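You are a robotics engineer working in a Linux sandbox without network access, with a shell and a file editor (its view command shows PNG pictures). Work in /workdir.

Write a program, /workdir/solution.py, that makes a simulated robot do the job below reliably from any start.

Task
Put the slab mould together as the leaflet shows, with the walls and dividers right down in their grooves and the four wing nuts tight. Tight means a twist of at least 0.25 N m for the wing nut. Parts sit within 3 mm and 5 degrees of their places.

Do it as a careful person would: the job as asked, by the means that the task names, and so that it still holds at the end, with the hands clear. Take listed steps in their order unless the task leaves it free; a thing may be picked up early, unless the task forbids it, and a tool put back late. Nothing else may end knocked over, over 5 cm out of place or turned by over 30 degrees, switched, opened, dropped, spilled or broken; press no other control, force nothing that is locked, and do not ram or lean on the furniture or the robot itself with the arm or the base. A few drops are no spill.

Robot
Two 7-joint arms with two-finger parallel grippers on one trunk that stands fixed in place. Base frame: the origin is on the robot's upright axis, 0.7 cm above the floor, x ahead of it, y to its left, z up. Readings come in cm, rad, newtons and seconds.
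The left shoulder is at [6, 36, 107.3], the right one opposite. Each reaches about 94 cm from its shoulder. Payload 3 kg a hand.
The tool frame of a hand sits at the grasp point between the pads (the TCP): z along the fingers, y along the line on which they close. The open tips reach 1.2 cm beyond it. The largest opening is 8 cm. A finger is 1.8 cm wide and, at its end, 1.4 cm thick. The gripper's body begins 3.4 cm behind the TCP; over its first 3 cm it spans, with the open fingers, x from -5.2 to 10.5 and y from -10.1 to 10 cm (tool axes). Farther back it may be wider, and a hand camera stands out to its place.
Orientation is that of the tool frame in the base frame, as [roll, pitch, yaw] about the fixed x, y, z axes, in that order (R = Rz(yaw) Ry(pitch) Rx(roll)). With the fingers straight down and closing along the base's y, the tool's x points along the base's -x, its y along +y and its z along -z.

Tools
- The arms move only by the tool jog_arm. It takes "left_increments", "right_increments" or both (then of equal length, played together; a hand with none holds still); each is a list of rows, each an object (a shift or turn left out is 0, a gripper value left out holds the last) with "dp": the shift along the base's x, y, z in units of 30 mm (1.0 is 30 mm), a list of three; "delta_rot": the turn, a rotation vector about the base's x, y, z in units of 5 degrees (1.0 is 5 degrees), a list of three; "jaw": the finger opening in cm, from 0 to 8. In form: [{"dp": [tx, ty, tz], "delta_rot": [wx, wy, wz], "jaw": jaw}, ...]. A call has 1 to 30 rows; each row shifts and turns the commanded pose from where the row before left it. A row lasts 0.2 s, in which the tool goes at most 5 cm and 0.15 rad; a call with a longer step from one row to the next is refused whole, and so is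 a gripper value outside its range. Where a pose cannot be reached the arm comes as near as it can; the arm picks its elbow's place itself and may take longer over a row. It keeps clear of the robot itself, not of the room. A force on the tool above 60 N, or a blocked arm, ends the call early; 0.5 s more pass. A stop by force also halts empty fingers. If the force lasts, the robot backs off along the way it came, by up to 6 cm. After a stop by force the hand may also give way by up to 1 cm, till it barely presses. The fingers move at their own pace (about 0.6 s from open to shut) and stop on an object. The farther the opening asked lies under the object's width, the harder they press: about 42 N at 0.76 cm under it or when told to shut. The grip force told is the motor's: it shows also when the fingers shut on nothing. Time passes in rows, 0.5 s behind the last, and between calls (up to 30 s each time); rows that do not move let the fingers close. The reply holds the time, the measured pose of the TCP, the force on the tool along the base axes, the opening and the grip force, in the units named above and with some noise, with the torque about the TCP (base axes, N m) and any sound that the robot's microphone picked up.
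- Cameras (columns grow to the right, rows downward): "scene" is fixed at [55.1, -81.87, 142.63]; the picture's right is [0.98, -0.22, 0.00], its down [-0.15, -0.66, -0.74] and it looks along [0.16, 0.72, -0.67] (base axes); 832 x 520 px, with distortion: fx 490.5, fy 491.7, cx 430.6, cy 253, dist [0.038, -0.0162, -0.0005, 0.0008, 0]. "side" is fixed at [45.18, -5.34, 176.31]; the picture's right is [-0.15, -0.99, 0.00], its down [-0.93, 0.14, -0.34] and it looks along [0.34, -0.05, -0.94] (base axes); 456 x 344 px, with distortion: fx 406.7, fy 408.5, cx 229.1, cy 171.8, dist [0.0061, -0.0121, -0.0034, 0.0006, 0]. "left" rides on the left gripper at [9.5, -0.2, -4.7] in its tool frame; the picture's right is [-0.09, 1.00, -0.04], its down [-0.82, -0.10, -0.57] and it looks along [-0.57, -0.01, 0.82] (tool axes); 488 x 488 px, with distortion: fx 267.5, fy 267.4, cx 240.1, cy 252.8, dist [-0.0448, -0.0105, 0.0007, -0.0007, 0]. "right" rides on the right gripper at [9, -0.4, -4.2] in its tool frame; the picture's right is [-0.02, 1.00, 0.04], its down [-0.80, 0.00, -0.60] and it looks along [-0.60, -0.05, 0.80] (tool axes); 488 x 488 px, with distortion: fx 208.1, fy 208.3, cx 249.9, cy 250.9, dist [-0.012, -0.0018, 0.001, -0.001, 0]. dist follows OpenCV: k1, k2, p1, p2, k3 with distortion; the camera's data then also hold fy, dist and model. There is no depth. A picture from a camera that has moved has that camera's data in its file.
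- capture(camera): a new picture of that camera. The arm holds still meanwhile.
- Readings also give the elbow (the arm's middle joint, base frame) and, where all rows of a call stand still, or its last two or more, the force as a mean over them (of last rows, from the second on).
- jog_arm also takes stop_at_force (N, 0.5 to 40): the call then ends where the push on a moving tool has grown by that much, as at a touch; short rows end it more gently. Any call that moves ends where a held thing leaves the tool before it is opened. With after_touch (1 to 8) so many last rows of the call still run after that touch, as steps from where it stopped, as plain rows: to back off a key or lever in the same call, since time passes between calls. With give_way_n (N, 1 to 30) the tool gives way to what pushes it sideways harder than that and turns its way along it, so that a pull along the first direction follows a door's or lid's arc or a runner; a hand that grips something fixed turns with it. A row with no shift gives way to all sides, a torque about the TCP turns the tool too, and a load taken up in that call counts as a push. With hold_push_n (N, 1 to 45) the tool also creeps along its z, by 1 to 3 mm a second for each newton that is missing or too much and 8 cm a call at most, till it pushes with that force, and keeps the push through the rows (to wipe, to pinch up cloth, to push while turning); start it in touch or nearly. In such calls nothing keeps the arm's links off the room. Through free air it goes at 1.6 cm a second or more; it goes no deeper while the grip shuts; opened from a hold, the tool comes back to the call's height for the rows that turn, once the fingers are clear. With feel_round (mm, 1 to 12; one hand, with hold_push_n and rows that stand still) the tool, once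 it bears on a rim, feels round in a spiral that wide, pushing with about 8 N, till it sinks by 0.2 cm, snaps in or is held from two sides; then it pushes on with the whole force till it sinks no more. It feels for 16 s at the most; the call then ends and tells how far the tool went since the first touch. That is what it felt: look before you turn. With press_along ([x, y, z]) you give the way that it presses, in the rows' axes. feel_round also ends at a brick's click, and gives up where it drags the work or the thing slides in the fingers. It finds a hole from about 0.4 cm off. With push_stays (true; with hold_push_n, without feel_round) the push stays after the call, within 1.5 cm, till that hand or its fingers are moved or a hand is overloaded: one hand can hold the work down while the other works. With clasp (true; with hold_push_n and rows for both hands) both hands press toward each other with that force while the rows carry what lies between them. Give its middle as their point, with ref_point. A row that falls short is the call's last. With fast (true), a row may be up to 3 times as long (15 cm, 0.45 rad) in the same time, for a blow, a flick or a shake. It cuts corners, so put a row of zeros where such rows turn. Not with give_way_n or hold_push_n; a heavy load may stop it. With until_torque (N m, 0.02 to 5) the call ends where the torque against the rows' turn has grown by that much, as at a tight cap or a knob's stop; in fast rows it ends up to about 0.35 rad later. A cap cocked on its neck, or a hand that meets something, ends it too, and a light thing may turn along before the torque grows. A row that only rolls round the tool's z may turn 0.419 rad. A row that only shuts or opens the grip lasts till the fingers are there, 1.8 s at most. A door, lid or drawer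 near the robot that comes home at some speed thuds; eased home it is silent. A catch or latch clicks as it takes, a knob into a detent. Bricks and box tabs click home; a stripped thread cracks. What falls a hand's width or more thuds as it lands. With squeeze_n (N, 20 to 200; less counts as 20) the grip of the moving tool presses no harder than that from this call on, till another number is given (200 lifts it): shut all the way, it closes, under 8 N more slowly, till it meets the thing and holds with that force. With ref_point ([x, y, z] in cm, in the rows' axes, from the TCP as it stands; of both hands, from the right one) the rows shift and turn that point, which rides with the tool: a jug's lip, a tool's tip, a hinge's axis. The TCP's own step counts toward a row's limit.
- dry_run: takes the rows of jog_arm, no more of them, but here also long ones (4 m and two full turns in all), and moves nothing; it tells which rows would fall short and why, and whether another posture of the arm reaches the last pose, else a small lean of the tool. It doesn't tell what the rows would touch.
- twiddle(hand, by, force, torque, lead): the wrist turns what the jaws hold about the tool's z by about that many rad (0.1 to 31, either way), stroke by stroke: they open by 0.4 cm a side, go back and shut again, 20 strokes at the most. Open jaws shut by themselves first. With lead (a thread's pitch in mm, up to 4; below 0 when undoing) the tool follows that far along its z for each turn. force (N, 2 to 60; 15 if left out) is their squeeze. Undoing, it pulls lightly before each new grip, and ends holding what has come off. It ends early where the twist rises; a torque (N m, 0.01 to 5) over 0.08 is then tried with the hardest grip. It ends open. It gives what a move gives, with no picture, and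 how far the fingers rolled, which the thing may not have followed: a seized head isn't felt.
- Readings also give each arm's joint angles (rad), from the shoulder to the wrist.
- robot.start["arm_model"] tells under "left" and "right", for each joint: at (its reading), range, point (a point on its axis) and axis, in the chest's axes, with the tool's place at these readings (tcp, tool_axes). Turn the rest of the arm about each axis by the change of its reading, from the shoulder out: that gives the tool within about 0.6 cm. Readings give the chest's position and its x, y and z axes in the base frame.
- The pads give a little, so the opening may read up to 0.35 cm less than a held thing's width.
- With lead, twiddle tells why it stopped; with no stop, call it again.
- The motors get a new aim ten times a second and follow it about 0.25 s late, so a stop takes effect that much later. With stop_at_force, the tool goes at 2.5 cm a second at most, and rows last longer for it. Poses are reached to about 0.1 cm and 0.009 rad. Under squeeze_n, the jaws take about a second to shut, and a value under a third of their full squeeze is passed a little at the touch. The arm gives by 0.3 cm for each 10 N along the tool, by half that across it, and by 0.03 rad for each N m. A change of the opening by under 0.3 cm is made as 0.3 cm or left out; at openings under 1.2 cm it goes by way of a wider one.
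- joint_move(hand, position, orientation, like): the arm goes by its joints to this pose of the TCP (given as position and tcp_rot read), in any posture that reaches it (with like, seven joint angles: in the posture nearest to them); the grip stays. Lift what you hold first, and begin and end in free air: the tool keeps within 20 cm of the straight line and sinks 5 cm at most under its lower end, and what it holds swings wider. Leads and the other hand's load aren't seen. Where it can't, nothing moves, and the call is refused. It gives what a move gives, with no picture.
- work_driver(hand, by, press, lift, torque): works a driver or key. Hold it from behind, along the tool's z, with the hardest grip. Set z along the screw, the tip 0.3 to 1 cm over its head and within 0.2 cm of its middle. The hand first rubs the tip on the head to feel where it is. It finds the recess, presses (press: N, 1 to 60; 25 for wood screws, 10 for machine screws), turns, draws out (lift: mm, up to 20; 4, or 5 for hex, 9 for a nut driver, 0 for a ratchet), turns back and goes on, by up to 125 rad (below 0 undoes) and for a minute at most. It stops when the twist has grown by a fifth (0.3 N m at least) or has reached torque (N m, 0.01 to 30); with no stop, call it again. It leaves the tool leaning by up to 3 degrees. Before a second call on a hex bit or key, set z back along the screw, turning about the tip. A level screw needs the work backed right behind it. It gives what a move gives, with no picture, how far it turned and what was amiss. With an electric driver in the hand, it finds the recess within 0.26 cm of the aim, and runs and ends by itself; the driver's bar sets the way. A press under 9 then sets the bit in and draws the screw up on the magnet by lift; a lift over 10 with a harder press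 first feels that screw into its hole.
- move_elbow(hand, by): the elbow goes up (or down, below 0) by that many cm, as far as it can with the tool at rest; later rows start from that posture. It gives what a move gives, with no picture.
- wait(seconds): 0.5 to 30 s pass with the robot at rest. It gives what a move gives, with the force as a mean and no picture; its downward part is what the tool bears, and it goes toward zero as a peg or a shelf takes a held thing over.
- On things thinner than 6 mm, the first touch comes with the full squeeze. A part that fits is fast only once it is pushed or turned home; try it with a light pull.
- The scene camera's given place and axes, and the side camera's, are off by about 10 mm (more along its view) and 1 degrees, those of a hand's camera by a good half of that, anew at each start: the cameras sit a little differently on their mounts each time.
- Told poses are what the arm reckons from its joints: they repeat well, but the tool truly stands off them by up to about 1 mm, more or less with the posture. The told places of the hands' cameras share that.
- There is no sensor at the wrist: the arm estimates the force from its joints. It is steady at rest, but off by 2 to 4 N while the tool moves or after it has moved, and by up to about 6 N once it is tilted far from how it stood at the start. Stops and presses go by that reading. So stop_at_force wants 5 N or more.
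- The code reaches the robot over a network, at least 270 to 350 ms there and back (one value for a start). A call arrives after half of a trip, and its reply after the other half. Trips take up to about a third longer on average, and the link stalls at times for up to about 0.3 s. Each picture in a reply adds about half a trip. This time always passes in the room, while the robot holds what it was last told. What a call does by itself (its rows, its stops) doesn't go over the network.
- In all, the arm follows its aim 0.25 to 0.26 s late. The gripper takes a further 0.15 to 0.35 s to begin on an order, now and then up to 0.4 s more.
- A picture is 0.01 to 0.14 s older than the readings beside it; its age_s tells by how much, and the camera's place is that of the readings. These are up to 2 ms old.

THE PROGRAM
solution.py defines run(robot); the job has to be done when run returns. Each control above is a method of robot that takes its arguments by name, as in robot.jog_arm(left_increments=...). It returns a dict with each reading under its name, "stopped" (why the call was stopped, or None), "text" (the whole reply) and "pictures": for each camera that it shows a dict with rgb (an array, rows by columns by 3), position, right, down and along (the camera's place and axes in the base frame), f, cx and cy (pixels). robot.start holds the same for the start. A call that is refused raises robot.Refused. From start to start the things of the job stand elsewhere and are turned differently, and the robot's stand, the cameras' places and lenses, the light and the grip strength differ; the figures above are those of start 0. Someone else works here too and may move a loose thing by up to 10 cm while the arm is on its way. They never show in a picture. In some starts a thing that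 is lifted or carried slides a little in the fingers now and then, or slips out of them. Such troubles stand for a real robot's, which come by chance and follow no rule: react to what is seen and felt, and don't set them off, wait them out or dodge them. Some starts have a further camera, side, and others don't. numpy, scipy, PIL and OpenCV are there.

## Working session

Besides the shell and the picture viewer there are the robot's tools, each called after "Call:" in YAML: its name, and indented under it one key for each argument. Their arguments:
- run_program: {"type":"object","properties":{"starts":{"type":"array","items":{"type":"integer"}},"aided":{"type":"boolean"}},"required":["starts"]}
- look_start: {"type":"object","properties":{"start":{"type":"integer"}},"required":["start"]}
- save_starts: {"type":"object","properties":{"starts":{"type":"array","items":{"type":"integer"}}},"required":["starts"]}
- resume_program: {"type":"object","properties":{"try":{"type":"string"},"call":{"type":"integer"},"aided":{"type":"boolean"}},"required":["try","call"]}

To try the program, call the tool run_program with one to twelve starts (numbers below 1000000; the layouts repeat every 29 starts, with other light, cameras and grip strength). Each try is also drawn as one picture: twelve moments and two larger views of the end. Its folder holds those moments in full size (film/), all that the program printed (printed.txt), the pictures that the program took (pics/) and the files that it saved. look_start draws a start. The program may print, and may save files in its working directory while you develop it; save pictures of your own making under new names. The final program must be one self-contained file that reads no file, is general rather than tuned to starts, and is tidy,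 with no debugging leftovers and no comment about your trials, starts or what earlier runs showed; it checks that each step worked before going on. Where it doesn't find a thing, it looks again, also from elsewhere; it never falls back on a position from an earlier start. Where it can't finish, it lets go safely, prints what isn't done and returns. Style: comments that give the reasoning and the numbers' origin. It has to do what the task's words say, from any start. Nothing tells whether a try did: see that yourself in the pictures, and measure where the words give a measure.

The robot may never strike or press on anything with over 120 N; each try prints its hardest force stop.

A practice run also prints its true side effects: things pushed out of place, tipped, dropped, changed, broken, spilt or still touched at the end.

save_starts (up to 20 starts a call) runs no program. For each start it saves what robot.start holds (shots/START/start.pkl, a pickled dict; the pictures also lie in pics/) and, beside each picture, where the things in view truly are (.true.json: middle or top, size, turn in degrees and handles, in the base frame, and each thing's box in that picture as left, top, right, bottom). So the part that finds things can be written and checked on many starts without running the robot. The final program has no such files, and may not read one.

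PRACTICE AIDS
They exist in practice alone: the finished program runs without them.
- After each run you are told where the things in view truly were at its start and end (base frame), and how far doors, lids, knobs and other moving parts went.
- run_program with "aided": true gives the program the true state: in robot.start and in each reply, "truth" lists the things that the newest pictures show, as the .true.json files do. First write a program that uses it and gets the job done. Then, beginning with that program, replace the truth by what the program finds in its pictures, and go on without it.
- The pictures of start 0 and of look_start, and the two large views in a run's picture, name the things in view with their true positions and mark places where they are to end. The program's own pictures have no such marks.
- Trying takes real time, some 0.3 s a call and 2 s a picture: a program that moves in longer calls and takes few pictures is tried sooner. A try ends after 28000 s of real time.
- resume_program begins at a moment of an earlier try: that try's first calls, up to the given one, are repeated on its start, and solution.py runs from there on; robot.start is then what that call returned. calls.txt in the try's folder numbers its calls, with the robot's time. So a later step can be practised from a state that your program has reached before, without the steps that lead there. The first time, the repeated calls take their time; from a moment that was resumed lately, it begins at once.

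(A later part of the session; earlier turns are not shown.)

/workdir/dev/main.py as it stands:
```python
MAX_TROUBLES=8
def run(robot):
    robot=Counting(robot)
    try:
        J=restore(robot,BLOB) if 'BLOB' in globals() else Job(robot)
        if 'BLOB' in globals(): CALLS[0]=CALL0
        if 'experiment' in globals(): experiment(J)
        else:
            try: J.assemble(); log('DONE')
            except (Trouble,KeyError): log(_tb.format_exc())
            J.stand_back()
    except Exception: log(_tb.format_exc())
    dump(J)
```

```bash
cd /workdir && ls && wc -l src/*.py dev/*.py && cat build.sh resume.sh lg.sh
```

```text
build.sh
dev
lg.sh
pics
resume.sh
runs
shots
solution.py
src
start0
   100 src/a_geom.py
   180 src/b1_shapes.py
   238 src/b2_view.py
   441 src/b3_search.py
   250 src/c_arm.py
   315 src/d_scene.py
   417 src/e_handling.py
   609 src/f_job.py
     8 dev/at.py
    11 dev/cachelost.py
    31 dev/cal0.py
     7 dev/calls.py
    34 dev/collect1.py
     9 dev/collect2.py
    15 dev/cp.py
    13 dev/drops.py
    30 dev/e1.py
    32 dev/e2.py
    34 dev/e3.py
    22 dev/e4.py
    15 dev/e5.py
    12 dev/e6.py
    20 dev/e7.py
     9 dev/ed.py
     9 dev/fallen.py
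    19 dev/fit.py
    26 dev/geo.py
    26 dev/kin.py
    32 dev/lay.py
    40 dev/lib0.py
    23 dev/lost.py
    13 dev/main.py
    15 dev/meas1.py
    22 dev/meas2.py
    10 dev/meas3.py
    13 dev/mont.py
    93 dev/nf_old.py
    13 dev/nutpicks.py
    14 dev/nutview.py
    39 dev/off.py
    30 dev/planlost.py
    48 dev/plans.py
    56 dev/plans_dbg.py
    22 dev/replay.py
    28 dev/scenes.py
     6 dev/smoke.py
    16 dev/summ.py
     6 dev/t1.py
    12 dev/t2.py
    14 dev/tfall.py
    33 dev/tfall2.py
     8 dev/tilt.py
    12 dev/tlost.py
    18 dev/view.py
    59 dev/vis0.py
    67 dev/wrap.py
    20 dev/x1.py
     3 dev/x10.py
    29 dev/x2.py
     2 dev/x3.py
     9 dev/x4.py
    27 dev/x5.py
    33 dev/x6.py
     3 dev/x7.py
    16 dev/x8.py
     8 dev/x9.py
  3844 total
#!/bin/bash
cd /workdir; cat src/[a-f]*.py dev/wrap.py ${1:-dev/main.py} > solution.py; python3 -c "import solution"; python3 -m pyflakes solution.py 2>/dev/null | head
#!/bin/bash
# resume.sh RUN CALL [experiment.py]
cd /workdir; ./build.sh; python3 - <<E
import pickle
N=pickle.load(open('runs/$1/shots.pkl','rb'))[1]
open('solution.py','a').write('\nCALL0=$2\nBLOB='+repr(N['cp'][$2])+'\n')
E
[ -n "$3" ] && cat $3 >> solution.py; python3 -c "import solution"; ls -la solution.py
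#!/bin/bash
grep -v "  found\|^.\{6,7\} mould\|update\|part edges\|as much as was asked\| plans \|slab fit\| there " runs/$1/log.txt | sed 's/np.float64//g; s/  */ /g; s/\[ /[/g' | cut -c1-${2:-170}
```

```bash
cd /workdir && cat src/e_*.py
```

```text
# --------------------------------------------------------------------------
# Picking up and setting down
# --------------------------------------------------------------------------

# `grasp` is the tool's pose in the part's frame, `goal` the pose the part is to get.
Plan = collections.namedtuple("Plan", "cost arm part grasp opening goal")
NO_PLAN = Plan(np.inf, *[None] * 5)
BACK_OFF = 12.0  # how far from its grasp a hand is clear of a slab that the other one holds


def tip_depth(lean):
    """How far below the TCP the leaning fingertips end, with 0.2 to spare."""
    return 1.4 * np.cos(np.radians(lean)) + 0.95 * abs(np.sin(np.radians(lean)))


def lies_flat(part):
    return bool(abs(part.pose[2, 2]) < 0.65)


def footing(slab):
    """A frame along the slab, level across it, at the height of its lowest long edge."""
    along = slab.pose[:3, 0]
    across = unit(np.cross(Z, along))
    frame = pose(slab.centre, np.column_stack([along, across, np.cross(along, across)]))
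    return frame @ pose(apply(inverse(frame), slab.corners)[:, 2].min() * Z)


def squared(part):
    """The part as it will stand between shut pads: they set a leaning slab straight."""
    if part.kind == "wing nut" or lies_flat(part):
        return part
    return part.at(footing(part) @ pose(part.shape.high * Z, turn(180 * (part.pose[2, 2] < 0) * X)))


def slab_grasps(part):
    reach, (_, thickness, height) = part.shape.size[0] / 2 - 0.6, part.shape.size
    for offset, yaw in itertools.product(np.linspace(-reach, reach, 2 * int(reach / 1.2) + 1), (0, 180)):
        if lies_flat(part):
            # The other hand has to take it over, 9 away on the side without the camera.
            ahead = offset if yaw else -offset
            for lean, rise in itertools.product((0, -10, 10, -20, 20), np.arange(0, thickness - 0.25, 0.37)):
                if ahead + reach > 9:
                    yield (0.06 * (ahead - 4.5) ** 2 + 0.2 * abs(lean) + 6 * rise,
                           hand_pose((offset, 0, tip_depth(lean) + rise), yaw, lean))
        else:
            low = height < 2.5   # far-leaning pads would hold it by a corner only
            for lean, depth in itertools.product((0, -10, 10, -20, 20) + (() if low else (-28, 28, -36, -44)),
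                                                 (1.2,) if low else (1.2, 0.3)):
                yield (0.3 * abs(offset) + 0.08 * offset ** 2 + (0.2 if low else 0.08) * abs(lean) + (depth < 1),
                       hand_pose((offset, 0, max(height - depth, tip_depth(lean))), yaw, lean))


def nut_grasps(lying):
    for quarter in range(0, 360, 90):
        by_tips = quarter % 180 > 0
        for off in (0, -15, 15, -30, 30):
            for lean in (0, 10, 15, -15, -30) + ((21, 26, 31, -40, -48, -55) if lying and by_tips and not off else ()):
                yield 0.2 * abs(lean) + 0.15 * abs(off), hand_pose(tip_depth(lean) * Z, quarter + off, lean)
        # At a board's edge one finger stops on the board, but along the bore the pads still get the hub's top.
        if lying and not by_tips:
            for rise, aside, off in itertools.product((0, BOARD), (0, -0.6, 0.6), (0, -15, 15)):
                yield (6 * (rise > 0) + 8 * abs(aside) + 0.15 * abs(off),
                       hand_pose((tip_depth(0) + rise) * Z, quarter + off) @ pose(aside * X))


def grasps(part):
    """Grasps from above as (cost, grasp), the plainest first."""
    if part.kind == "wing nut":   # aimed at the middle of the wings' outer edges
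        foot = pose((*apply(part.pose, 0.3 * Z)[:2], part.corners[:, 2].min()), turn(heading(part.pose[:3, 0]) * Z))
        tools = nut_grasps(lies_flat(part))
    else:
        foot, tools = footing(part), slab_grasps(part)
    return sorted(((cost, inverse(part.pose) @ foot @ tool) for cost, tool in tools), key=lambda g: g[0])


def span(part, tool):
    """The opening at which the pads meet the part."""
    return 2 * abs(apply(inverse(tool), part.corners)[:, 1]).max()


def strain(arm, tool):
    """A cost that grows toward full stretch, a straight wrist or a roll stop; infinite out of reach."""
    if not (arm.reaches(tool, 0.7) and arm.reaches(shifted(tool, 9 * Z), 0.4)):
        return np.inf
    spare, bend, roll = arm.posture(tool)[:3]
    return (max(0.0, 3.0 - spare) + 15 * max(0.0, 1.3 - spare) + 0.5 * max(0.0, 28 - bend)
            + max(0.0, abs(roll - arm.roll_range.mean()) - 100) / 50)


def by_wing_tips(grasp):
    """Whether a grasp on a nut that lies on its side can stand it up: the pads close
    square to the bore, and the hand does not come from the foot's side."""
    return abs(grasp[2, 1]) < 0.1 and grasp[2, 2] < 0.1


@contextlib.contextmanager
def supposing(part, other_pose):
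    true_pose, part.pose = part.pose, other_pose
    try:
        yield
    finally:
        part.pose = true_pose


class Handler(Scene):
    """Plans and does the moves that bring a part from one place to another."""

    def __init__(self, robot):
        super().__init__(robot)
        self.tried = []   # the tool's poses at the latest picks

    def hand_gap(self, arm, tool, opening, part):
        """Room around the fingers at this pose. The bulk of the hand, whose
        place is less sure, needs 0.5 more, and 2 from what it can't rise above."""
        fingers, *bulk = gripper(tool, opening)
        things = self.things(but=[part])
        tall = [thing for thing in things if thing.kind in ("room", "leaflet")]
        return min(fingers.gap(things), *(min(b.gap(things, 1.5) - 0.5, b.gap(tall, 3) - 2) for b in bulk),
                   *(thing.outside(arm.balls(tool)).min() - LINK_RADIUS - 1.6 * (thing in tall) for thing in things))

    def buried(self, part):
        """Whether a slab rests on the part and would come up with it."""
        lifted = part.at(shifted(part.pose, Z))
        return any(lifted.gap([b]) < min(-0.15, part.gap([b]) - 0.2)
                   for b in self.loose if b is not part and b.kind != "wing nut")

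    def plan(self, part, arms, goals, allowed=lambda grasp: True, useful=lambda: True):
        """The cheapest way to bring the part to one of the (cost, pose) goals, or None.
        `useful` is asked with the part at a goal, and tells if the work can go on from there."""
        @functools.lru_cache(maxsize=None)
        def leads_on(k):
            with supposing(part, goals[k][1]):
                return useful()

        if self.buried(part):
            return None
        best, gripped = NO_PLAN, squared(part)
        for (cost, grasp), arm in itertools.product(grasps(gripped), arms):
            tool = gripped.pose @ grasp
            # A part that is still where it was gripped before has had no luck with that grasp.
            failures = sum(np.all(abs(tool - old)[:3, 3] < (0.8, 0.8, 0.5)) and abs(tool[:3, 1] @ old[:3, 1]) > 0.95
                           for old in self.tried)
            if cost >= best.cost or failures > 1 or not allowed(grasp):
                continue
            cost += strain(arm, tool) + 4 * failures
            if cost >= best.cost or min(b.gap([part]) for b in gripper(tool, 8)[1:]) < 0.4:
                continue
            # Share the free room between the fingers' insides and outsides.
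            plays = list(itertools.takewhile(
                lambda play: self.hand_gap(arm, tool, span(part, tool) + 2 * play, part) >= min(play, 0.3) - 0.05,
                [play for play in (0.12, 0.2, 0.3, 0.45, 0.7) if cost + 1.2 / play < best.cost]))
            if not plays:
                continue
            cost, opening = cost + 1.2 / plays[-1], span(part, tool) + 2 * plays[-1]
            for total, k in sorted((cost + extra + strain(arm, goal @ grasp), k) for k, (extra, goal) in enumerate(goals)
                                   if cost + extra < best.cost):
                if total < best.cost and self.hand_gap(arm, goals[k][1] @ grasp, opening, part) > 0 and leads_on(k):
                    best = Plan(total, arm, part, grasp, opening, goals[k][1])
        return best if best.arm else None

    def pick(self, plan):
        arm, part = plan.arm, plan.part
        gripped = squared(part)
        tool = gripped.pose @ plan.grasp
        log('pick',arm.name,part.kind,pp(tool),'off',plan.grasp[:3,3],'open',plan.opening,'cost',plan.cost) #D
        rise = part.corners[:, 2].max() + 2.5 - tool[2, 3]
        self.tried.append(tool)
        self.travel(arm, shifted(tool, rise * Z), plan.opening)
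        arm.settle(shifted(tool, rise * Z))
        # Someone may have moved the part while the hand was on its way.
        there = colour_share(part, [arm.look()], self.things(), unseen=1.0)
        log('  there',there,'opening',arm.opening) #D
        if there < 0.4:
            self.loose.remove(part)
            raise Trouble(f"the {part.kind} has moved")
        left = arm.lower(rise)
        if left > 0.3:
            raise Trouble(f"the fingers met something above the {part.kind}")
        if lies_flat(part) and part.kind.endswith(("nut", "divider")):
            # On their sides these are gripped very low: find the support by touch.
            arm.lower(0.5 + BOARD if part.kind == "wing nut" else 0.7, 0.1, 5.0)
            arm.lift(0.06)
        arm.grip(0.0)
        log('  left',left,'grip',arm.opening,'span',span(gripped,tool),'dz',arm.pose[2,3]-tool[2,3],arm.read('ft_force')) #D
        # The pads give, so the opening reads up to 0.35 under the true width.
        width = span(gripped, tool)
        least = width - 0.4 if part.kind != "wing nut" else 0.6 if abs(plan.grasp[0, 1]) < 0.7 else part.shape.size[0] - 0.6
        if not max(0.15, least) < arm.opening < width + 0.25:
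            arm.grip(plan.opening)
            raise Trouble(f"the fingers missed the {part.kind}")
        self.loose.remove(part)
        # Closing centres the part and lines it up; along the pads it stays as it stood.
        held = inverse(plan.grasp)
        held[[0, 2], 3] = (inverse(arm.pose) @ gripped.pose)[[0, 2], 3]
        arm.load, arm.load_width, arm.load_origin = part.at(held), arm.opening, gripped.pose

    def check_load(self, arm):
        if arm.opening < max(0.12, arm.load_width - 0.5):
            kind, arm.load = arm.load.kind, None
            raise Trouble(f"the {kind} slipped out of the fingers")

    def carry(self, arm, goal):
        self.travel(arm, goal @ inverse(arm.load.pose))
        self.check_load(arm)

    def release(self, arm):
        """Let go of the load and rise clear of it; returns it where it was left."""
        part, arm.load = arm.load.at(arm.pose @ arm.load.pose), None
        arm.grip(min(8.0, arm.opening + 1.2))
        arm.lift(part.corners[:, 2].max() + 3 - arm.pose[2, 3])
        return part

    def set_down(self, arm, goal):
        self.carry(arm, shifted(goal, 2 * Z))
        left = arm.lower(3.8, 0.25, 5.0)
        log('  set down',pp(arm.pose),'left',left-1.8,arm.read('ft_force')) #D
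        arm.lift(0.05)
        part = self.release(arm)
        if part.pose[2, 2] > 0.7:   # it rocks onto its foot
            foot = apply(part.pose, part.shape.low * Z) * (1, 1, 0) + part.at(goal).corners[:, 2].min() * Z
            part.pose = pose(foot - part.shape.low * Z, turn(swing(part.pose[:3, 2], Z)) @ part.pose[:3, :3])
        self.loose.append(part)

    def free_spots(self, arm, part, avoid=()):
        """Plain, level patches on the table or a board with room for the part, as
        (point, yaw), the roomiest first. A nut's patch has room for a leaning hand too."""
        across = arm.side * self.bench.axes[:, 1]
        near = self.bench.middle + (self.bench.inside(self.bench.middle) - 10).clip(None, 15) * -self.bench.axes[:, 0]
        views = self.look_at(arm, [(near + aside * across, 0, 70, 28) for aside in (18, 30, 42)])
        self.update(views)
        grid, found = Grid(near[:2] + 28 * across[:2], (18, 30), 0.5), []
        things = [b for b in self.things(but=[part]) if b.kind not in ("table", "board")] + list(avoid)
        patch = (Grid((3, 0), (5.2, 2.2), 0.5) if part.kind == "wing nut" else
                 Grid((0, 0), (part.shape.size[0] / 2 + 0.5, 2.2), 0.5)).points(0).reshape(-1, 3)
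        for rise in (0, BOARD):
            cells = grid.points(self.bench.height + rise)
            plain = grid.agreed(grid.layers(views, "plain", cells[0, 0, 2], things), 0.4, least=1) > 0.5
            green = grid.agreed(grid.layers(views, "table", cells[0, 0, 2], things), 0.5, least=1) > 0.5
            plain &= (green == (rise == 0)) & (self.bench.inside(cells) > 1.5)
            spots = [s for s in cells[::3, ::3][plain[::3, ::3]] if strain(arm, hand_pose(s + 3 * (X + Z))) == 0]
            for spot, yaw in itertools.product(spots, range(0, 360, 30)):
                if grid.lookup(plain, spot + patch @ turn(yaw * Z).T).all():
                    along = spot + 0.5 * Z + np.outer(np.linspace(-0.5, 0.5, 9), turn(yaw * Z) @ (part.shape.size * X))
                    room = min(b.outside(along).min() * (3 if b.kind == "wing nut" else 1) for b in things)
                    merit = min(room, 12) + min(self.bench.inside(spot), 8) - 0.05 * np.linalg.norm(spot - part.centre)
                    found += [(merit, spot, yaw)] * int(room > 2.5)
        spots = []
        for _, spot, yaw in sorted(found, key=lambda f: -f[0]):
            alike = [np.linalg.norm(spot - other) for other, other_yaw in spots if other_yaw == yaw]
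            if len(alike) < 5 and min(alike, default=9) > 4:
                spots.append((spot, yaw))
        log('free spots',len(found),len(spots),spots[:2]) #D
        return spots

    def plan_aside(self, part, arm, spots, useful):
        """The plan that stands a part on one of the spots. Where a nut that lies on its
        side has no room for that, the plan lays it where it has."""
        lying = part.kind == "wing nut" and part.pose[2, 2] < 0.9

        def resting_at(spot, yaw, tip, roll=0):
            rotation = turn(yaw * Z) @ turn(tip * X) @ turn(roll * Z)
            return pose(spot - (part.shape.corners @ rotation[2]).min() * Z, rotation)

        def goals(tips, yaws):
            roll = heading(part.pose[2, 1::-1]) if lying else 0
            return [(0.05 * rank + 0.07 * (tip - tips[0]) ** 2, resting_at(spot, spot_yaw + yaw, tip, roll))
                    for (rank, (spot, spot_yaw)), yaw, tip in itertools.product(enumerate(spots), yaws, tips)]

        def stand_up():
            # Near the table the hand can lean through 80 degrees at best, but a nut let
            # go about 30 degrees from upright rocks onto its foot (it topples at 42).
            return self.plan(part, [arm], goals((25, 30, 35, 38), (-90,)), by_wing_tips)

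        def stand_up_if_toppled():
            foot = np.r_[part.centre[:2], part.corners[:, 2].min()]
            with supposing(part, resting_at(foot, heading(part.pose[:3, 0]), TOPPLED)):
                return stand_up()

        if lying:
            as_it_lies = goals((angle_between(part.pose[:3, 2], Z),), (0, 90, 180, 270))
            return stand_up() or self.plan(part, [arm], as_it_lies, useful=lambda: useful() or stand_up_if_toppled())
        return self.plan(part, [arm], goals((0,), (0, 90) if part.kind == "wing nut" else (0,)), useful=useful)

    def move_aside(self, parts, avoid=(), useful=lambda part: True):
        """Bring the first of these parts that can be moved to a place with room around it."""
        arm = self.nearest_arm(parts[0].centre)
        spots = self.free_spots(arm, parts[0], avoid)
        for part in parts:
            plan_now = functools.partial(self.plan_aside, part, arm, spots, functools.partial(useful, part))
            if part in self.loose and (part is parts[-1] or plan_now()):
                self.inspect(arm, part)
                plan = part in self.loose and plan_now()
                if plan:
                    log('aside',part.kind,'to',plan.goal[:3,3],plan.goal[2,:3],pp(plan.goal@plan.grasp)) #D
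                    self.pick(plan)
                    self.set_down(arm, plan.goal)
            if part not in self.loose:   # moved, or seen elsewhere: plan afresh
                return
        raise Trouble(f"found no way to move the {parts[0].kind}")

    def cost_if_pushed(self, part, push, cost_after):
        """The cost of the work that follows a push; infinite where the part can't go there."""
        moved = part.at(shifted(part.pose, push))
        cost = sum(3 if b.kind == "wing nut" else np.inf for b in self.things(but=[part])
                   if moved.gap([b]) < min(-0.1 if b.kind == "board" else 0.05, part.gap([b]) - 0.15))
        if cost == np.inf or self.bench.inside((moved.corners + moved.centre) / 2).min() < 0:
            return np.inf
        with supposing(part, moved.pose):
            return cost + cost_after() + np.linalg.norm(push)

    def shove(self, part, cost_after):
        """Move a slab with the shut fingertips till it juts out past whatever stands too
        near for a finger: push it by its end or, where it lies flat, drag it by its face.
        `cost_after` is asked with the part moved. Returns whether there was a way to."""
        foot, (length, thickness, height), flat = footing(part), part.shape.size, lies_flat(part)
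        moves = [way * distance * X for way in (-1, 1) for distance in ((3.5, 6, 9, 12) if flat else (3.5, 6))]
        options = []
        for move in moves + flat * [distance * Y for distance in (-4, -2, 2, 4)]:
            push = foot[:3, :3] @ move * (1, 1, 0)
            cost = self.cost_if_pushed(part, push, cost_after)
            if cost == np.inf:
                continue
            for arm, yaw, lean, off in itertools.product(self.arms, (0, 90, 180, 270), (0, 20), (0, -0.5, 0.5, -1, 1)):
                half_depth, half_width = (1.5, 0.9) if yaw % 180 else (1.2, 1.4)   # of the shut fingertips
                if flat:   # pressed off its middle, it would swing round when dragged sideways
                    at = (off * (length / 2 - 2) * (not move[1]), 0, part.centre[2] - foot[2, 3] + thickness / 2 + tip_depth(lean))
                else:
                    at = (-np.sign(move[0]) * (length / 2 + half_depth + 0.7), off * (half_width - 0.4),
                          max(0.7 * height * part.pose[2, 2], tip_depth(lean) + 0.2))
                start = foot @ hand_pose(at, yaw, lean)
                tools = [shifted(start, share * (push + 0.7 * unit(push))) for share in np.linspace(0, 1, 4)]
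                total = cost + max(strain(arm, t) for t in tools) + abs(off) + 0.1 * lean
                if (total < np.inf and (not flat or self.bench.inside(tools[-1][:3, 3]) > 1.5)
                        and all(self.hand_gap(arm, t, 0, part) > 0.25 for t in tools)):
                    options.append((total, arm, start, tools[-1]))
        log('shove',part.kind,len(options),[(o[0],pp(o[2]),(o[3]-o[2])[:2,3]) for o in sorted(options,key=lambda o:o[0])[:1]]) #D
        if options:
            self.push(part, *min(options, key=lambda o: o[0])[1:])
        return bool(options)

    def push(self, part, arm, start, end):
        way = unit((end - start)[:3, 3])
        self.travel(arm, shifted(start, 5 * Z), 0)
        if lies_flat(part):
            arm.lower(6)
            # The rubber pads hold it better than the table does.
            arm.slide(shifted(arm.aim, (end - start)[:3, 3]), 0.3, hold_push_n=6, stop_at_force=15)
            arm.aim = arm.pose
        elif arm.lower(5) < 0.3:
            arm.slide(end, 0.3, stop_at_force=10)
            arm.slide(shifted(arm.aim, -0.7 * way))
        part.pose = shifted(part.pose, max(0, (arm.pose - start)[:3, 3] @ way) * way)
        arm.lift(5)

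    def plan_taking(self, first, goals, way):
        """The plan by which the other hand, its camera facing this way along the part,
        takes the part from the first hand to a goal."""
        part, taker, opening = first.part, first.arm.other, first.part.shape.size[1] + 3.5
        holding, best = gripper(first.grasp, 8), NO_PLAN
        for cost, grasp in grasps(part.at(pose())):
            if cost < best.cost and way * grasp[0, 0] > 0 and all(b.gap(holding, 2) >= 2 for b in gripper(grasp, opening)):
                for extra, goal in goals:
                    total = cost + extra + strain(taker, goal @ grasp)
                    if total < best.cost and self.hand_gap(taker, goal @ grasp, opening - 2, part) > 0:
                        best = Plan(total, taker, part, grasp, opening, goal)
        return best

    def meeting_place(self, first, second):
        """The part's pose, above the mould, at which both hands can hold it; or None."""
        options, tilt = [], turn(swing((first.grasp + second.grasp)[:3, 2], -Z))
        for x, y, yaw in itertools.product((52, 58, 64), (-10, 0, 10), range(0, 360, 15)):
            meeting = pose((x, y, self.mould.centre[2] + 17), turn(yaw * Z) @ tilt)
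            tools = {plan.arm: [meeting @ plan.grasp @ pose(-back * Z) for back in (0, BACK_OFF)] for plan in (first, second)}
            cost = sum(strain(arm, tool) for arm in tools for tool in tools[arm])
            if cost < np.inf and all(self.clearance(arm, tool, 8) >= 2 for arm in tools for tool in tools[arm]):
                room = first.arm.room(tools[first.arm][0], tools[second.arm][1])
                options += [(cost - room + 0.1 * abs(y) + 0.1 * abs(x - 64), meeting)] * int(room > 3.2)
        log('meet',first.part.kind,first.cost,first.grasp[:3,3],second.cost,second.grasp[:3,3],len(options)) #D
        return min(options, key=lambda o: o[0], default=(0, None))[1]

    def plan_hand_over(self, part, goals):
        """A slab that lies flat can be gripped by its edges only, and has to go in by its
        faces. Returns one plan to bring it to where the hands meet, both canted by 45
        degrees, and one for the other hand to take it on to a goal."""
        firsts = [self.plan(part, [arm], [(0, part.pose)], lambda grasp, way=way: way * grasp[0, 0] > 0)
                  for arm in self.arms for way in (-1, 1)]
        pairs = [(first, self.plan_taking(first, goals, way)) for first in firsts if first for way in (-1, 1)]
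        for first, second in sorted(pairs, key=lambda pair: pair[0].cost + pair[1].cost):
            meeting = self.meeting_place(first, second) if second.arm else None
            if meeting is not None:
                return first._replace(goal=meeting), second
        raise Trouble(f"found no way to stand the {part.kind} up")

    def hand_over(self, first, second):
        holder, taker = first.arm, second.arm
        self.park(taker)
        self.pick(first)
        self.carry(holder, first.goal)
        tool = holder.pose @ holder.load.pose @ second.grasp
        self.travel(taker, tool @ pose(-BACK_OFF * Z), second.opening)
        if not taker.slide(tool, 0.5, stop_at_force=12):
            taker.grip(0.0)
        log('handover',pp(holder.pose),pp(taker.pose),apart(taker.pose,tool),taker.opening,holder.opening,taker.read('ft_force')) #D
        if not -0.25 < taker.opening - first.part.shape.size[1] < 0.3:
            taker.grip(second.opening)
            taker.slide(tool @ pose(-BACK_OFF * Z))
            raise Trouble(f"the other hand missed the {first.part.kind}")
        taker.load, holder.load = first.part.at(inverse(second.grasp)), None
        taker.load.pose[2, 3] += (inverse(taker.pose) @ tool)[2, 3]
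        holder.grip(8.0)
        holder.slide(holder.aim @ pose(-BACK_OFF * Z))
        taker.load_width, taker.load_origin = taker.opening, second.goal

    def nearest_arm(self, point):
        return min(self.arms, key=lambda arm: np.linalg.norm(point - arm.shoulder))
```

```bash
cd /workdir && sed -n 1,330p src/f_*.py
```

```text
# --------------------------------------------------------------------------
# The assembly
# --------------------------------------------------------------------------

FREE_STROKES = 9     # of the 13 or so half turns, at 0.1 a turn, from a stud's tip to the bar
FAST, SLOW = 23, 8   # degrees a row, on a free thread and toward the end
WINGS_CLEAR = 4.8    # the wings, 3.6 across, have to pass between the open fingers
TIGHT = 0.45         # N m: the 0.25 asked for, with a margin for the arm's estimate of it
HALF_TURN = pose(rotation=turn(180 * Z))


class Job(Handler):
    def __init__(self, robot):
        super().__init__(robot)
        # A degenerate fit in numpy or Qhull is worth another look, like any other trouble.
        self.setbacks = (Trouble, robot.Refused, ValueError, RuntimeError)
        self.base_in_reach = self.walls_in_doubt = False
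        self.unchecked = []   # nuts on their studs that are not known to be tight

    # ---- Bringing the base within reach

    def overreach(self, base):
        """By how much the hardest of the empty places lies beyond easy reach."""
        worst = -np.inf
        for kind, arms, slot in self.duties:
            place, beyond = base @ slot, []
            for arm in arms:
                way = (place[:3, 3] - arm.shoulder)[:2]
                # Gripping a long part off its middle, or leaning along it, gains about 6.
                gain = 0 if kind == "wing nut" else 6 * abs(unit(way) @ place[:2, 0])
                beyond.append(np.linalg.norm(way) - gain - (arm.upper + arm.fore + arm.offset - 3))
            worst = max(worst, min(beyond))
        return worst

    def plan_pull(self):
        """Where to slide the base, and the parts that lie in its way."""
        self.duties = [(kind, self.arms if kind == "wing nut" else
                        {self.nearest_arm(b.centre) for b in self.loose if b.kind == kind} or self.arms, slot)
                       for kind in KIT for slot in self.slots(kind)]
        start, shape = self.mould.pose, self.shapes["base"]
        rim = shape.points[shape.points[:, 2] < shape.low[2] + 0.01][::2] + 0.4 * Z

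        def outline_gap(body, path):
            """Distance, seen from above, from the moving base to a body."""
            points = np.concatenate([apply(inverse(p), body.points) for p in path])
            return (abs(points[:, :2]) - shape.high[:2]).max(1).min()

        options = []
        for back, aside, spin in itertools.product(range(-2, 21), range(-12, 13, 2), range(-20, 21, 5)):
            goal = pose(start[:3, 3] + (-back, aside, 0), turn(spin * Z) @ start[:3, :3])
            # It may jut over the table's edge only so far that pressing a wall in can't tip it.
            jut = -self.bench.inside(apply(goal, np.array([11.25 * X, -11.25 * X, 8.25 * Y, -8.25 * Y]) * shape.scale)).min()
            if jut < 2.5:
                beyond = self.overreach(goal)
                options.append((max(0, beyond + 1) + 4 * max(0, beyond - 0.8) + 0.5 * max(0, jut + 2)
                                + 0.4 * (self.footroom(goal) < 0.3).sum() + 0.03 * np.hypot(back, aside) + 0.02 * abs(spin), goal))
        best = (np.inf, start, [])
        for cost, goal in sorted(options, key=lambda o: o[0]):
            if cost >= best[0]:
                break
            path = [between(start, goal, share) for share in np.linspace(0.2, 1, 5)]
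            for body in self.boards + [b for b in self.fixtures if b.kind == "leaflet"]:
                cost += 3 * max(0, min(0.7, outline_gap(body, [start])) - outline_gap(body, path))
            blocking = [b for b in self.loose if outline_gap(b, path) < min(0.5, outline_gap(b, [start]) - 0.1)]
            cost += sum({"wing nut": 1.0, "clamp bar": 2.5}.get(b.kind, 8.0) for b in blocking)
            # The hand will need room between the finished mould and the nuts.
            cost += sum(0.03 * max(0, 5 - outline_gap(b, [goal]).clip(0)) ** 2 for b in self.loose if b.kind == "wing nut")
            if cost < best[0]:
                best = (cost, goal, blocking)
        log('pull',start[:2,3],'->',best[1][:2,3],'spin',apart(start,best[1])[1],'cost',best[0],'beyond',self.overreach(best[1]),'inside',self.bench.inside(best[1][:3,3]),[b.kind for b in best[2]]) #D
        return best[1:]

    def pull_base(self):
        """Slide the base nearer by its two front studs, one in each hand."""
        goal, blocking = self.plan_pull()
        if apart(self.mould.pose, goal)[0] < 2.5 and self.overreach(self.mould.pose) < max(0.5, self.overreach(goal) + 0.5):
            self.base_in_reach = True
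            return
        if blocking:
            self.move_aside(blocking[:1], [self.mould.at(between(self.mould.pose, goal, share)) for share in (0.5, 1)])
            return
        left, right = self.arms
        start = self.mould.pose
        self.locate_mould(self.look_at(right, [(self.mould.centre, yaw, 55, 27) for yaw in (0, 70)]))
        if apart(start, self.mould.pose)[0] > 1:
            return
        start = self.mould.pose
        studs = apply(start, np.array([(x, y, STUD_TOP) for x, y in STUDS]) * self.shapes["base"].scale)
        studs = sorted(sorted(studs, key=lambda s: s[0])[:2], key=lambda s: -s[1])
        yaw = heading(studs[1] - studs[0])
        holds = {left: hand_pose(studs[0] - 2.6 * Z, yaw), right: hand_pose(studs[1] - 2.6 * Z, yaw + 180)}
        for arm in (right, left):
            self.travel(arm, shifted(holds[arm], 6 * Z), 2.5)
        for arm in self.arms:
            if arm.lower(6, 0.5) > 0.3:
                raise Trouble("the fingers met something above a stud")
        for arm in self.arms:
            arm.grip(0.0)
        if all(0.25 < arm.opening < 0.9 for arm in self.arms):
            motions = [between(start, goal, k / 25) @ inverse(start) for k in range(1, 26)]
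            rows = {arm.name + "_increments": arm.rows([motion @ arm.aim for motion in motions]) for arm in self.arms}
            # It slides with under 10 N; much more means that it has run into something.
            left.readings.update(self.robot.jog_arm(**rows, stop_at_force=20))
            log('pulled',left.readings['stopped'],[a.read('ft_force') for a in self.arms]) #D
            ends = [arm.pose[:3, 3] for arm in self.arms]
            spin = turn((heading(ends[1] - ends[0]) - yaw) * Z)
            self.mould.pose = pose((np.mean(ends, 0) - spin @ np.mean(studs, 0)) * (1, 1, 0), spin) @ start
        for arm in self.arms:
            arm.aim = arm.pose
            arm.grip(2.5)
        for arm in self.arms:
            arm.lift(6)
        self.park(right)
        self.locate_mould(self.look_at(left, [(self.mould.centre, yaw, 55, 27) for yaw in (-90, -20)]))
        self.base_in_reach = apart(self.mould.pose, goal)[0] < 1.5

    # ---- Walls, dividers and bars

    def vantage(self, arm, goal, highest):
        """The pose from which the other hand best sees what the holding hand's camera,
        which looks along the load, can't: how the load has slid and tipped in the grip."""
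        watcher, depth = arm.other, self.travel_in(arm.load.kind)
        part = arm.load.at(shifted(goal, (depth - 0.5) * Z))
        tools = [shifted(goal, rise * Z) @ inverse(arm.load.pose) for rise in (depth, 0, highest + 1)]
        best, least = None, np.inf
        for yaw, dip in itertools.product(range(0, 360, 15), (22, 36, 50)):
            for distance in (21, 24, 27, 30, 34, 39):
                tool = watcher.watching(part.centre - 1.5 * Z, yaw, dip, distance)
                if (watcher.reaches(tool, 1.5, 30) and all(watcher.room(tool, t) > 4 for t in tools)
                        and self.clearance(watcher, tool, 8) >= 2):
                    points, _, _, gradients = watcher.imagine(tool, tools[0]).edges(part, self.things())
                    levers = leverage(part.pose, points, gradients)[:, [0, 2, 4]]
                    # What counts is the doubt at the part's ends, where a degree is about 0.2 cm.
                    doubt = np.diag(np.linalg.inv(levers.T @ levers + np.eye(3))) @ (1, 1, 0.2 ** 2)
                    if doubt < least:
                        best, least = tool, doubt
                    break
        if best is None:
            raise Trouble("the other hand finds no place to watch from")
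        log('vantage',pp(best),least**.5) #D
        return best

    def measure(self, arm, part):
        """Where a part in or under the hand is, from both hands' cameras. The mould is
        fitted in the same pictures, so that the arms' and cameras' own errors cancel."""
        views = near, far = arm.look(), arm.other.look()
        self.locate_mould([far], [part])
        seen_from_afar = self.mould.pose
        hunt(self.mould, [near], self.loose + [part], (0.1, 0.1, 0.07, 0, 0, 0.2))
        far.told = self.mould.pose @ inverse(seen_from_afar) @ far.told
        refine({self.mould: (0.1, 0.1, 0.05, 0, 0, 0.3)}, views, self.loose + [part], trim=CAMERA_ERROR)
        # Between flat pads a part can only slide and swivel; a large slip has to prove itself.
        fits = []
        for slip, handicap in ((0.1, 0.0), (0.6, 0.06)):
            fit = part.at(part.pose)
            hunt(fit, views, self.things(), (slip, 0.04, slip, 0, 10 * slip, 0))
            refine({fit: (0.2, 0.05, 0.2, 0.02, 1, 0.1)}, views, self.things(), reaches=(3, 2, 2))
            fits.append((edge_share(fit, views, self.things()) - handicap, fit))
        share, fit = max(fits, key=lambda f: f[0])
        _d=inverse(part.pose)@fit.pose; log('   in hand',_d[:3,3],rotvec_of(_d[:3,:3]),'shares',[round(float(f[0]),2) for f in fits],'arms',self.mould.centre-seen_from_afar[:3,3],'views',[v.index for v in views]); NOTES.setdefault('fits',[]).append(([(v.index,v.trim,v.told) for v in views],part.kind,fit.pose,self.mould.pose,[(b.kind,b.pose) for b in self.placed],part.pose)) #D
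        if share < 0.3:
            raise Trouble(f"can't make out the {part.kind}")
        return fit

    def measure_load(self, arm, slot):
        """The load's pose in its slot's frame."""
        self.check_load(arm)
        part = self.measure(arm, arm.load.at(arm.pose @ arm.load.pose))
        slip = inverse(arm.pose @ arm.load.pose) @ part.pose
        arm.load.pose = nudged(arm.load.pose, np.r_[slip[:3, 3] * (1, 0, 1), rotvec_of(slip[:3, :3]) * Y])
        arm.aim = arm.pose
        return inverse(self.mould.pose @ slot) @ part.pose

    def insert(self, arm, slot):
        """Line the load up over its slot, work it in and press it home."""
        kind, depth = arm.load.kind, self.travel_in(arm.load.kind)
        ends = np.outer((-0.5, 0.5), arm.load.shape.size * X)

        def tool_at(height):
            """The tool's pose that holds the load square and this far above its seat."""
            seat = self.mould.pose @ slot
            return seat @ pose(height * Z) @ inverse(seat @ offset) @ arm.pose

        # Till the mould has been seen again the load stays above its studs.
        over_studs = self.shapes["base"].high[2] + 1.2 - arm.load.at(slot).corners[:, 2].min()
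        vantage = self.vantage(arm, self.mould.pose @ slot, over_studs)
        if self.way(arm.other, arm.other.pose, vantage, 8, True):
            self.travel(arm.other, vantage, 8)
        self.carry(arm, shifted(self.mould.pose @ slot, over_studs * Z))
        self.travel(arm.other, vantage, 8)
        for width in (0.15, 0.22, 0.3):
            for _ in range(4):
                offset = self.measure_load(arm, slot)
                log('  hover error',offset[:3,3]-(depth+.6)*Z,rotvec_of(offset[:3,:3])) #D
                if abs(apply(offset, ends) - ends - (depth + 0.6) * Z).max() < 0.3:
                    break
                arm.slide(tool_at(depth + 0.6), 0.5, stop_at_force=10)
            # An end that catches on the rim swivels the part under less force than
            # the arm can feel, so the cameras check that both ends have entered.
            for sweep in (width, 1.4 * width, 1.4 * width):
                entry = tool_at(depth - 0.2)
                arm.slide(shifted(entry, max(0, arm.aim[2, 3] - entry[2, 3] - 0.4) * Z), 0.3, stop_at_force=20)
                arm.wiggle(entry, self.mould.pose @ slot, sweep, min(0.5, depth - 0.2), stop_at_force=25)
                _f=arm.read('ft_force') #D
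                offset = self.measure_load(arm, slot)
                sunk = depth - apply(offset, ends)[:, 2]
                log('  entered',sunk,'off',offset[:2,3],rotvec_of(offset[:3,:3]),_f) #D
                if sunk.min() > 0.3:
                    break
            home = tool_at(0)
            if sunk.min() > 0.3 and self.press_home(arm, home, self.mould.pose @ slot):
                break
            arm.lift(home[2, 3] + depth + 0.8 - arm.aim[2, 3])
        else:
            raise Trouble(f"the {kind} does not go in")
        part = self.measure(arm, self.release(arm).at(self.mould.pose @ slot))
        _d=inverse(self.mould.pose@slot)@part.pose; log('  SEATED',kind,_d[:3,3],rotvec_of(_d[:3,:3])) #D
        self.loose.append(part)
        if not self.accept(part, slot, sure=0.25):   # these pictures are good to about 0.15
            raise Trouble(f"the {kind} is not in its place")

    def accept(self, part, slot, sure):
        """Count a loose part as in, if it is. Where it seems off by more than `sure`, touch
        decides: a part can be right down only in its grooves or on its studs."""
        seat = self.mould.pose @ slot
        error = abs(apply(inverse(seat), part.corners) - part.shape.corners).max()
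        if error > 0.8 or (error > sure and not self.pressed_down(part, seat)):
            return False
        self.loose.remove(part)
        self.add_to_mould(part.kind, slot)
        return True

    def handiest(self, point, along):
        """The arm and pose that best bring the fingertips to a point, closing across a line."""
        options = [(arm, hand_pose(point + (tip_depth(lean) - 0.2) * Z, heading(along) + yaw, lean), abs(lean))
                   for arm in self.arms for yaw in (0, 180) for lean in (0, -20, 20)]
        return min(options, key=lambda o: strain(*o[:2]) + 0.1 * o[2] + 0.01 * sum(apart(o[0].pose, o[1])))[:2]

    def pressed_down(self, part, seat):
        """Press on both ends of a part with the shut fingers; tells if they are down."""
        heights = []
        for x in np.array((-1, 1)) * min(part.shape.high[0] - 2.5, 8):   # clear of walls and studs
            arm, tool = self.handiest(apply(seat, (x, 0, part.shape.high[2])), seat[:3, 0])
            self.travel(arm, shifted(tool, 4 * Z), 0)
            arm.settle(shifted(tool, 4 * Z))
            arm.lower(3)
            arm.lower(1.8, 0.12, 12)
            heights.append(arm.pose[2, 3] - tool[2, 3])
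            arm.lift(4)
        log('  FELT',part.kind,np.array(heights)) #D
        return max(heights) < 0.22

    def press_home(self, arm, home, seat):
        """Push an entered part down, easing it past whatever stops it on the way
        (the dividers' slots meet at half depth). Returns whether it got right down."""
        for sweep, push in ((0.12, 8), (0.2, 8), (0.28, 12), (0.2, 20)):
            arm.slide(shifted(home, (arm.aim[2, 3] - home[2, 3]) * seat[:3, 2]), stop_at_force=20)
            arm.lower(arm.aim[2, 3] - home[2, 3] + 0.7, 0.3, push + 4, seat[:3, 2])
            log('  pressed',arm.pose[2,3]-home[2,3],arm.read('ft_force')) #D
            if arm.pose[2, 3] - home[2, 3] < 0.2:
                return True
            arm.wiggle(arm.aim, seat, sweep, 0, hold_push_n=push)
            arm.aim = arm.pose
            log('  eased',arm.pose[2,3]-home[2,3],arm.read('ft_force')) #D
        return arm.pose[2, 3] - home[2, 3] < 0.2

    def pinch(self, top, along):
        """Shut the fingers on the place where a wall's upper edge belongs, which sets it upright."""
        arm, tool = self.handiest(top - 2 * Z, along)
        self.travel(arm, shifted(tool, 5 * Z), 4.5)
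        arm.settle(shifted(tool, 5 * Z))
        if arm.lower(5) < 0.3:
            arm.grip(0.0)
            log('  pinched',arm.opening,arm.read('ft_force')) #D
            arm.grip(2.5)
        arm.lift(5)

    def check_long_walls(self):
        """Their grooves are so shallow that a knock can leave them leaning by 12 degrees,
        or throw them out. Returns whether they stand upright, and if not, sees to it."""
        arm, walls = self.nearest_arm(self.mould.centre), [b for b in self.placed if b.kind == "long wall"]
        along = wrapped(2 * heading(self.mould.pose[:3, 0]), about=-90 * arm.side) / 2
        views = self.look_at(arm, [(self.mould.centre + 3 * Z, along + way, dip, 25) for way, dip in ((0, 60), (40, 85), (-40, 85))])
        self.locate_mould(views)
        for wall in walls:
            self.take_from_mould(wall)
            seat, top = self.mould.pose @ wall.pose, wall.shape.high * Z
            found, share = max((fit_slab(wall.at(seat @ pose(-top, turn(lean * X)) @ pose(top)), views, self.things(), lean != 0)
                                for lean in (0, -10, 10)), key=lambda fit: fit.share)
            error = apply(inverse(seat) @ found.pose, top) - top
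            log('  WALL',error,share,len(views)) #D
            if share < CREDIBLE or abs(error).max() > 1.6:
                return False
            self.add_to_mould(wall.kind, wall.pose)
            if abs(error[1]) > 0.25:
                self.pinch(apply(seat, top), seat[:3, 0])
                return False
        return True

    def slab_step(self, kind):
        """Put in one more wall, divider or bar, or take it a step toward that."""
        turns = [pose()] if "wall" in kind else [pose(), HALF_TURN]
        slots = [slot @ half for slot in self.slots(kind) for half in turns]
        parts = self.loose_parts(kind)
        goals = [(0, self.mould.pose @ slot) for slot in slots]

        def plans():
            """Each part's best plan for each place, costed with what that leaves to its twin."""
            table = {(part, k): self.plan(part, self.arms, goals[k:k + len(turns)]) for part in self.loose
                     if part.kind == kind and not lies_flat(part) for k in range(0, len(slots), len(turns))}
            log('plans',[(k,p and round(p.cost,1)) for (_,k),p in table.items()]) #D
            return [plan._replace(cost=plan.cost + 0.7 * min([twin.cost if twin else 30 for (other, j), twin in table.items()
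                                                              if other is not part and j != k], default=0))
                    for (part, k), plan in table.items() if plan]

        def cost_to_lift(part):
            return (self.plan(part, self.arms, [(0, part.pose)]) or NO_PLAN).cost

        def cost_alone(part, limit=np.inf):
            cost = cost_to_lift(part) if lies_flat(part) else (self.plan(part, self.arms, goals) or NO_PLAN).cost
            return cost if cost < limit else np.inf

        # Where neither part has a plan they take turns, since either may be in the other's way.
        plan = min(plans(), key=lambda p: p.cost, default=None)
        part = plan.part if plan else parts[0]
        self.loose.sort(key=lambda b: b is part)
        self.inspect(plan.arm if plan else self.nearest_arm(part.centre), part)
        if part not in self.loose or any(self.accept(part, slot, sure=0) for slot in slots):
```

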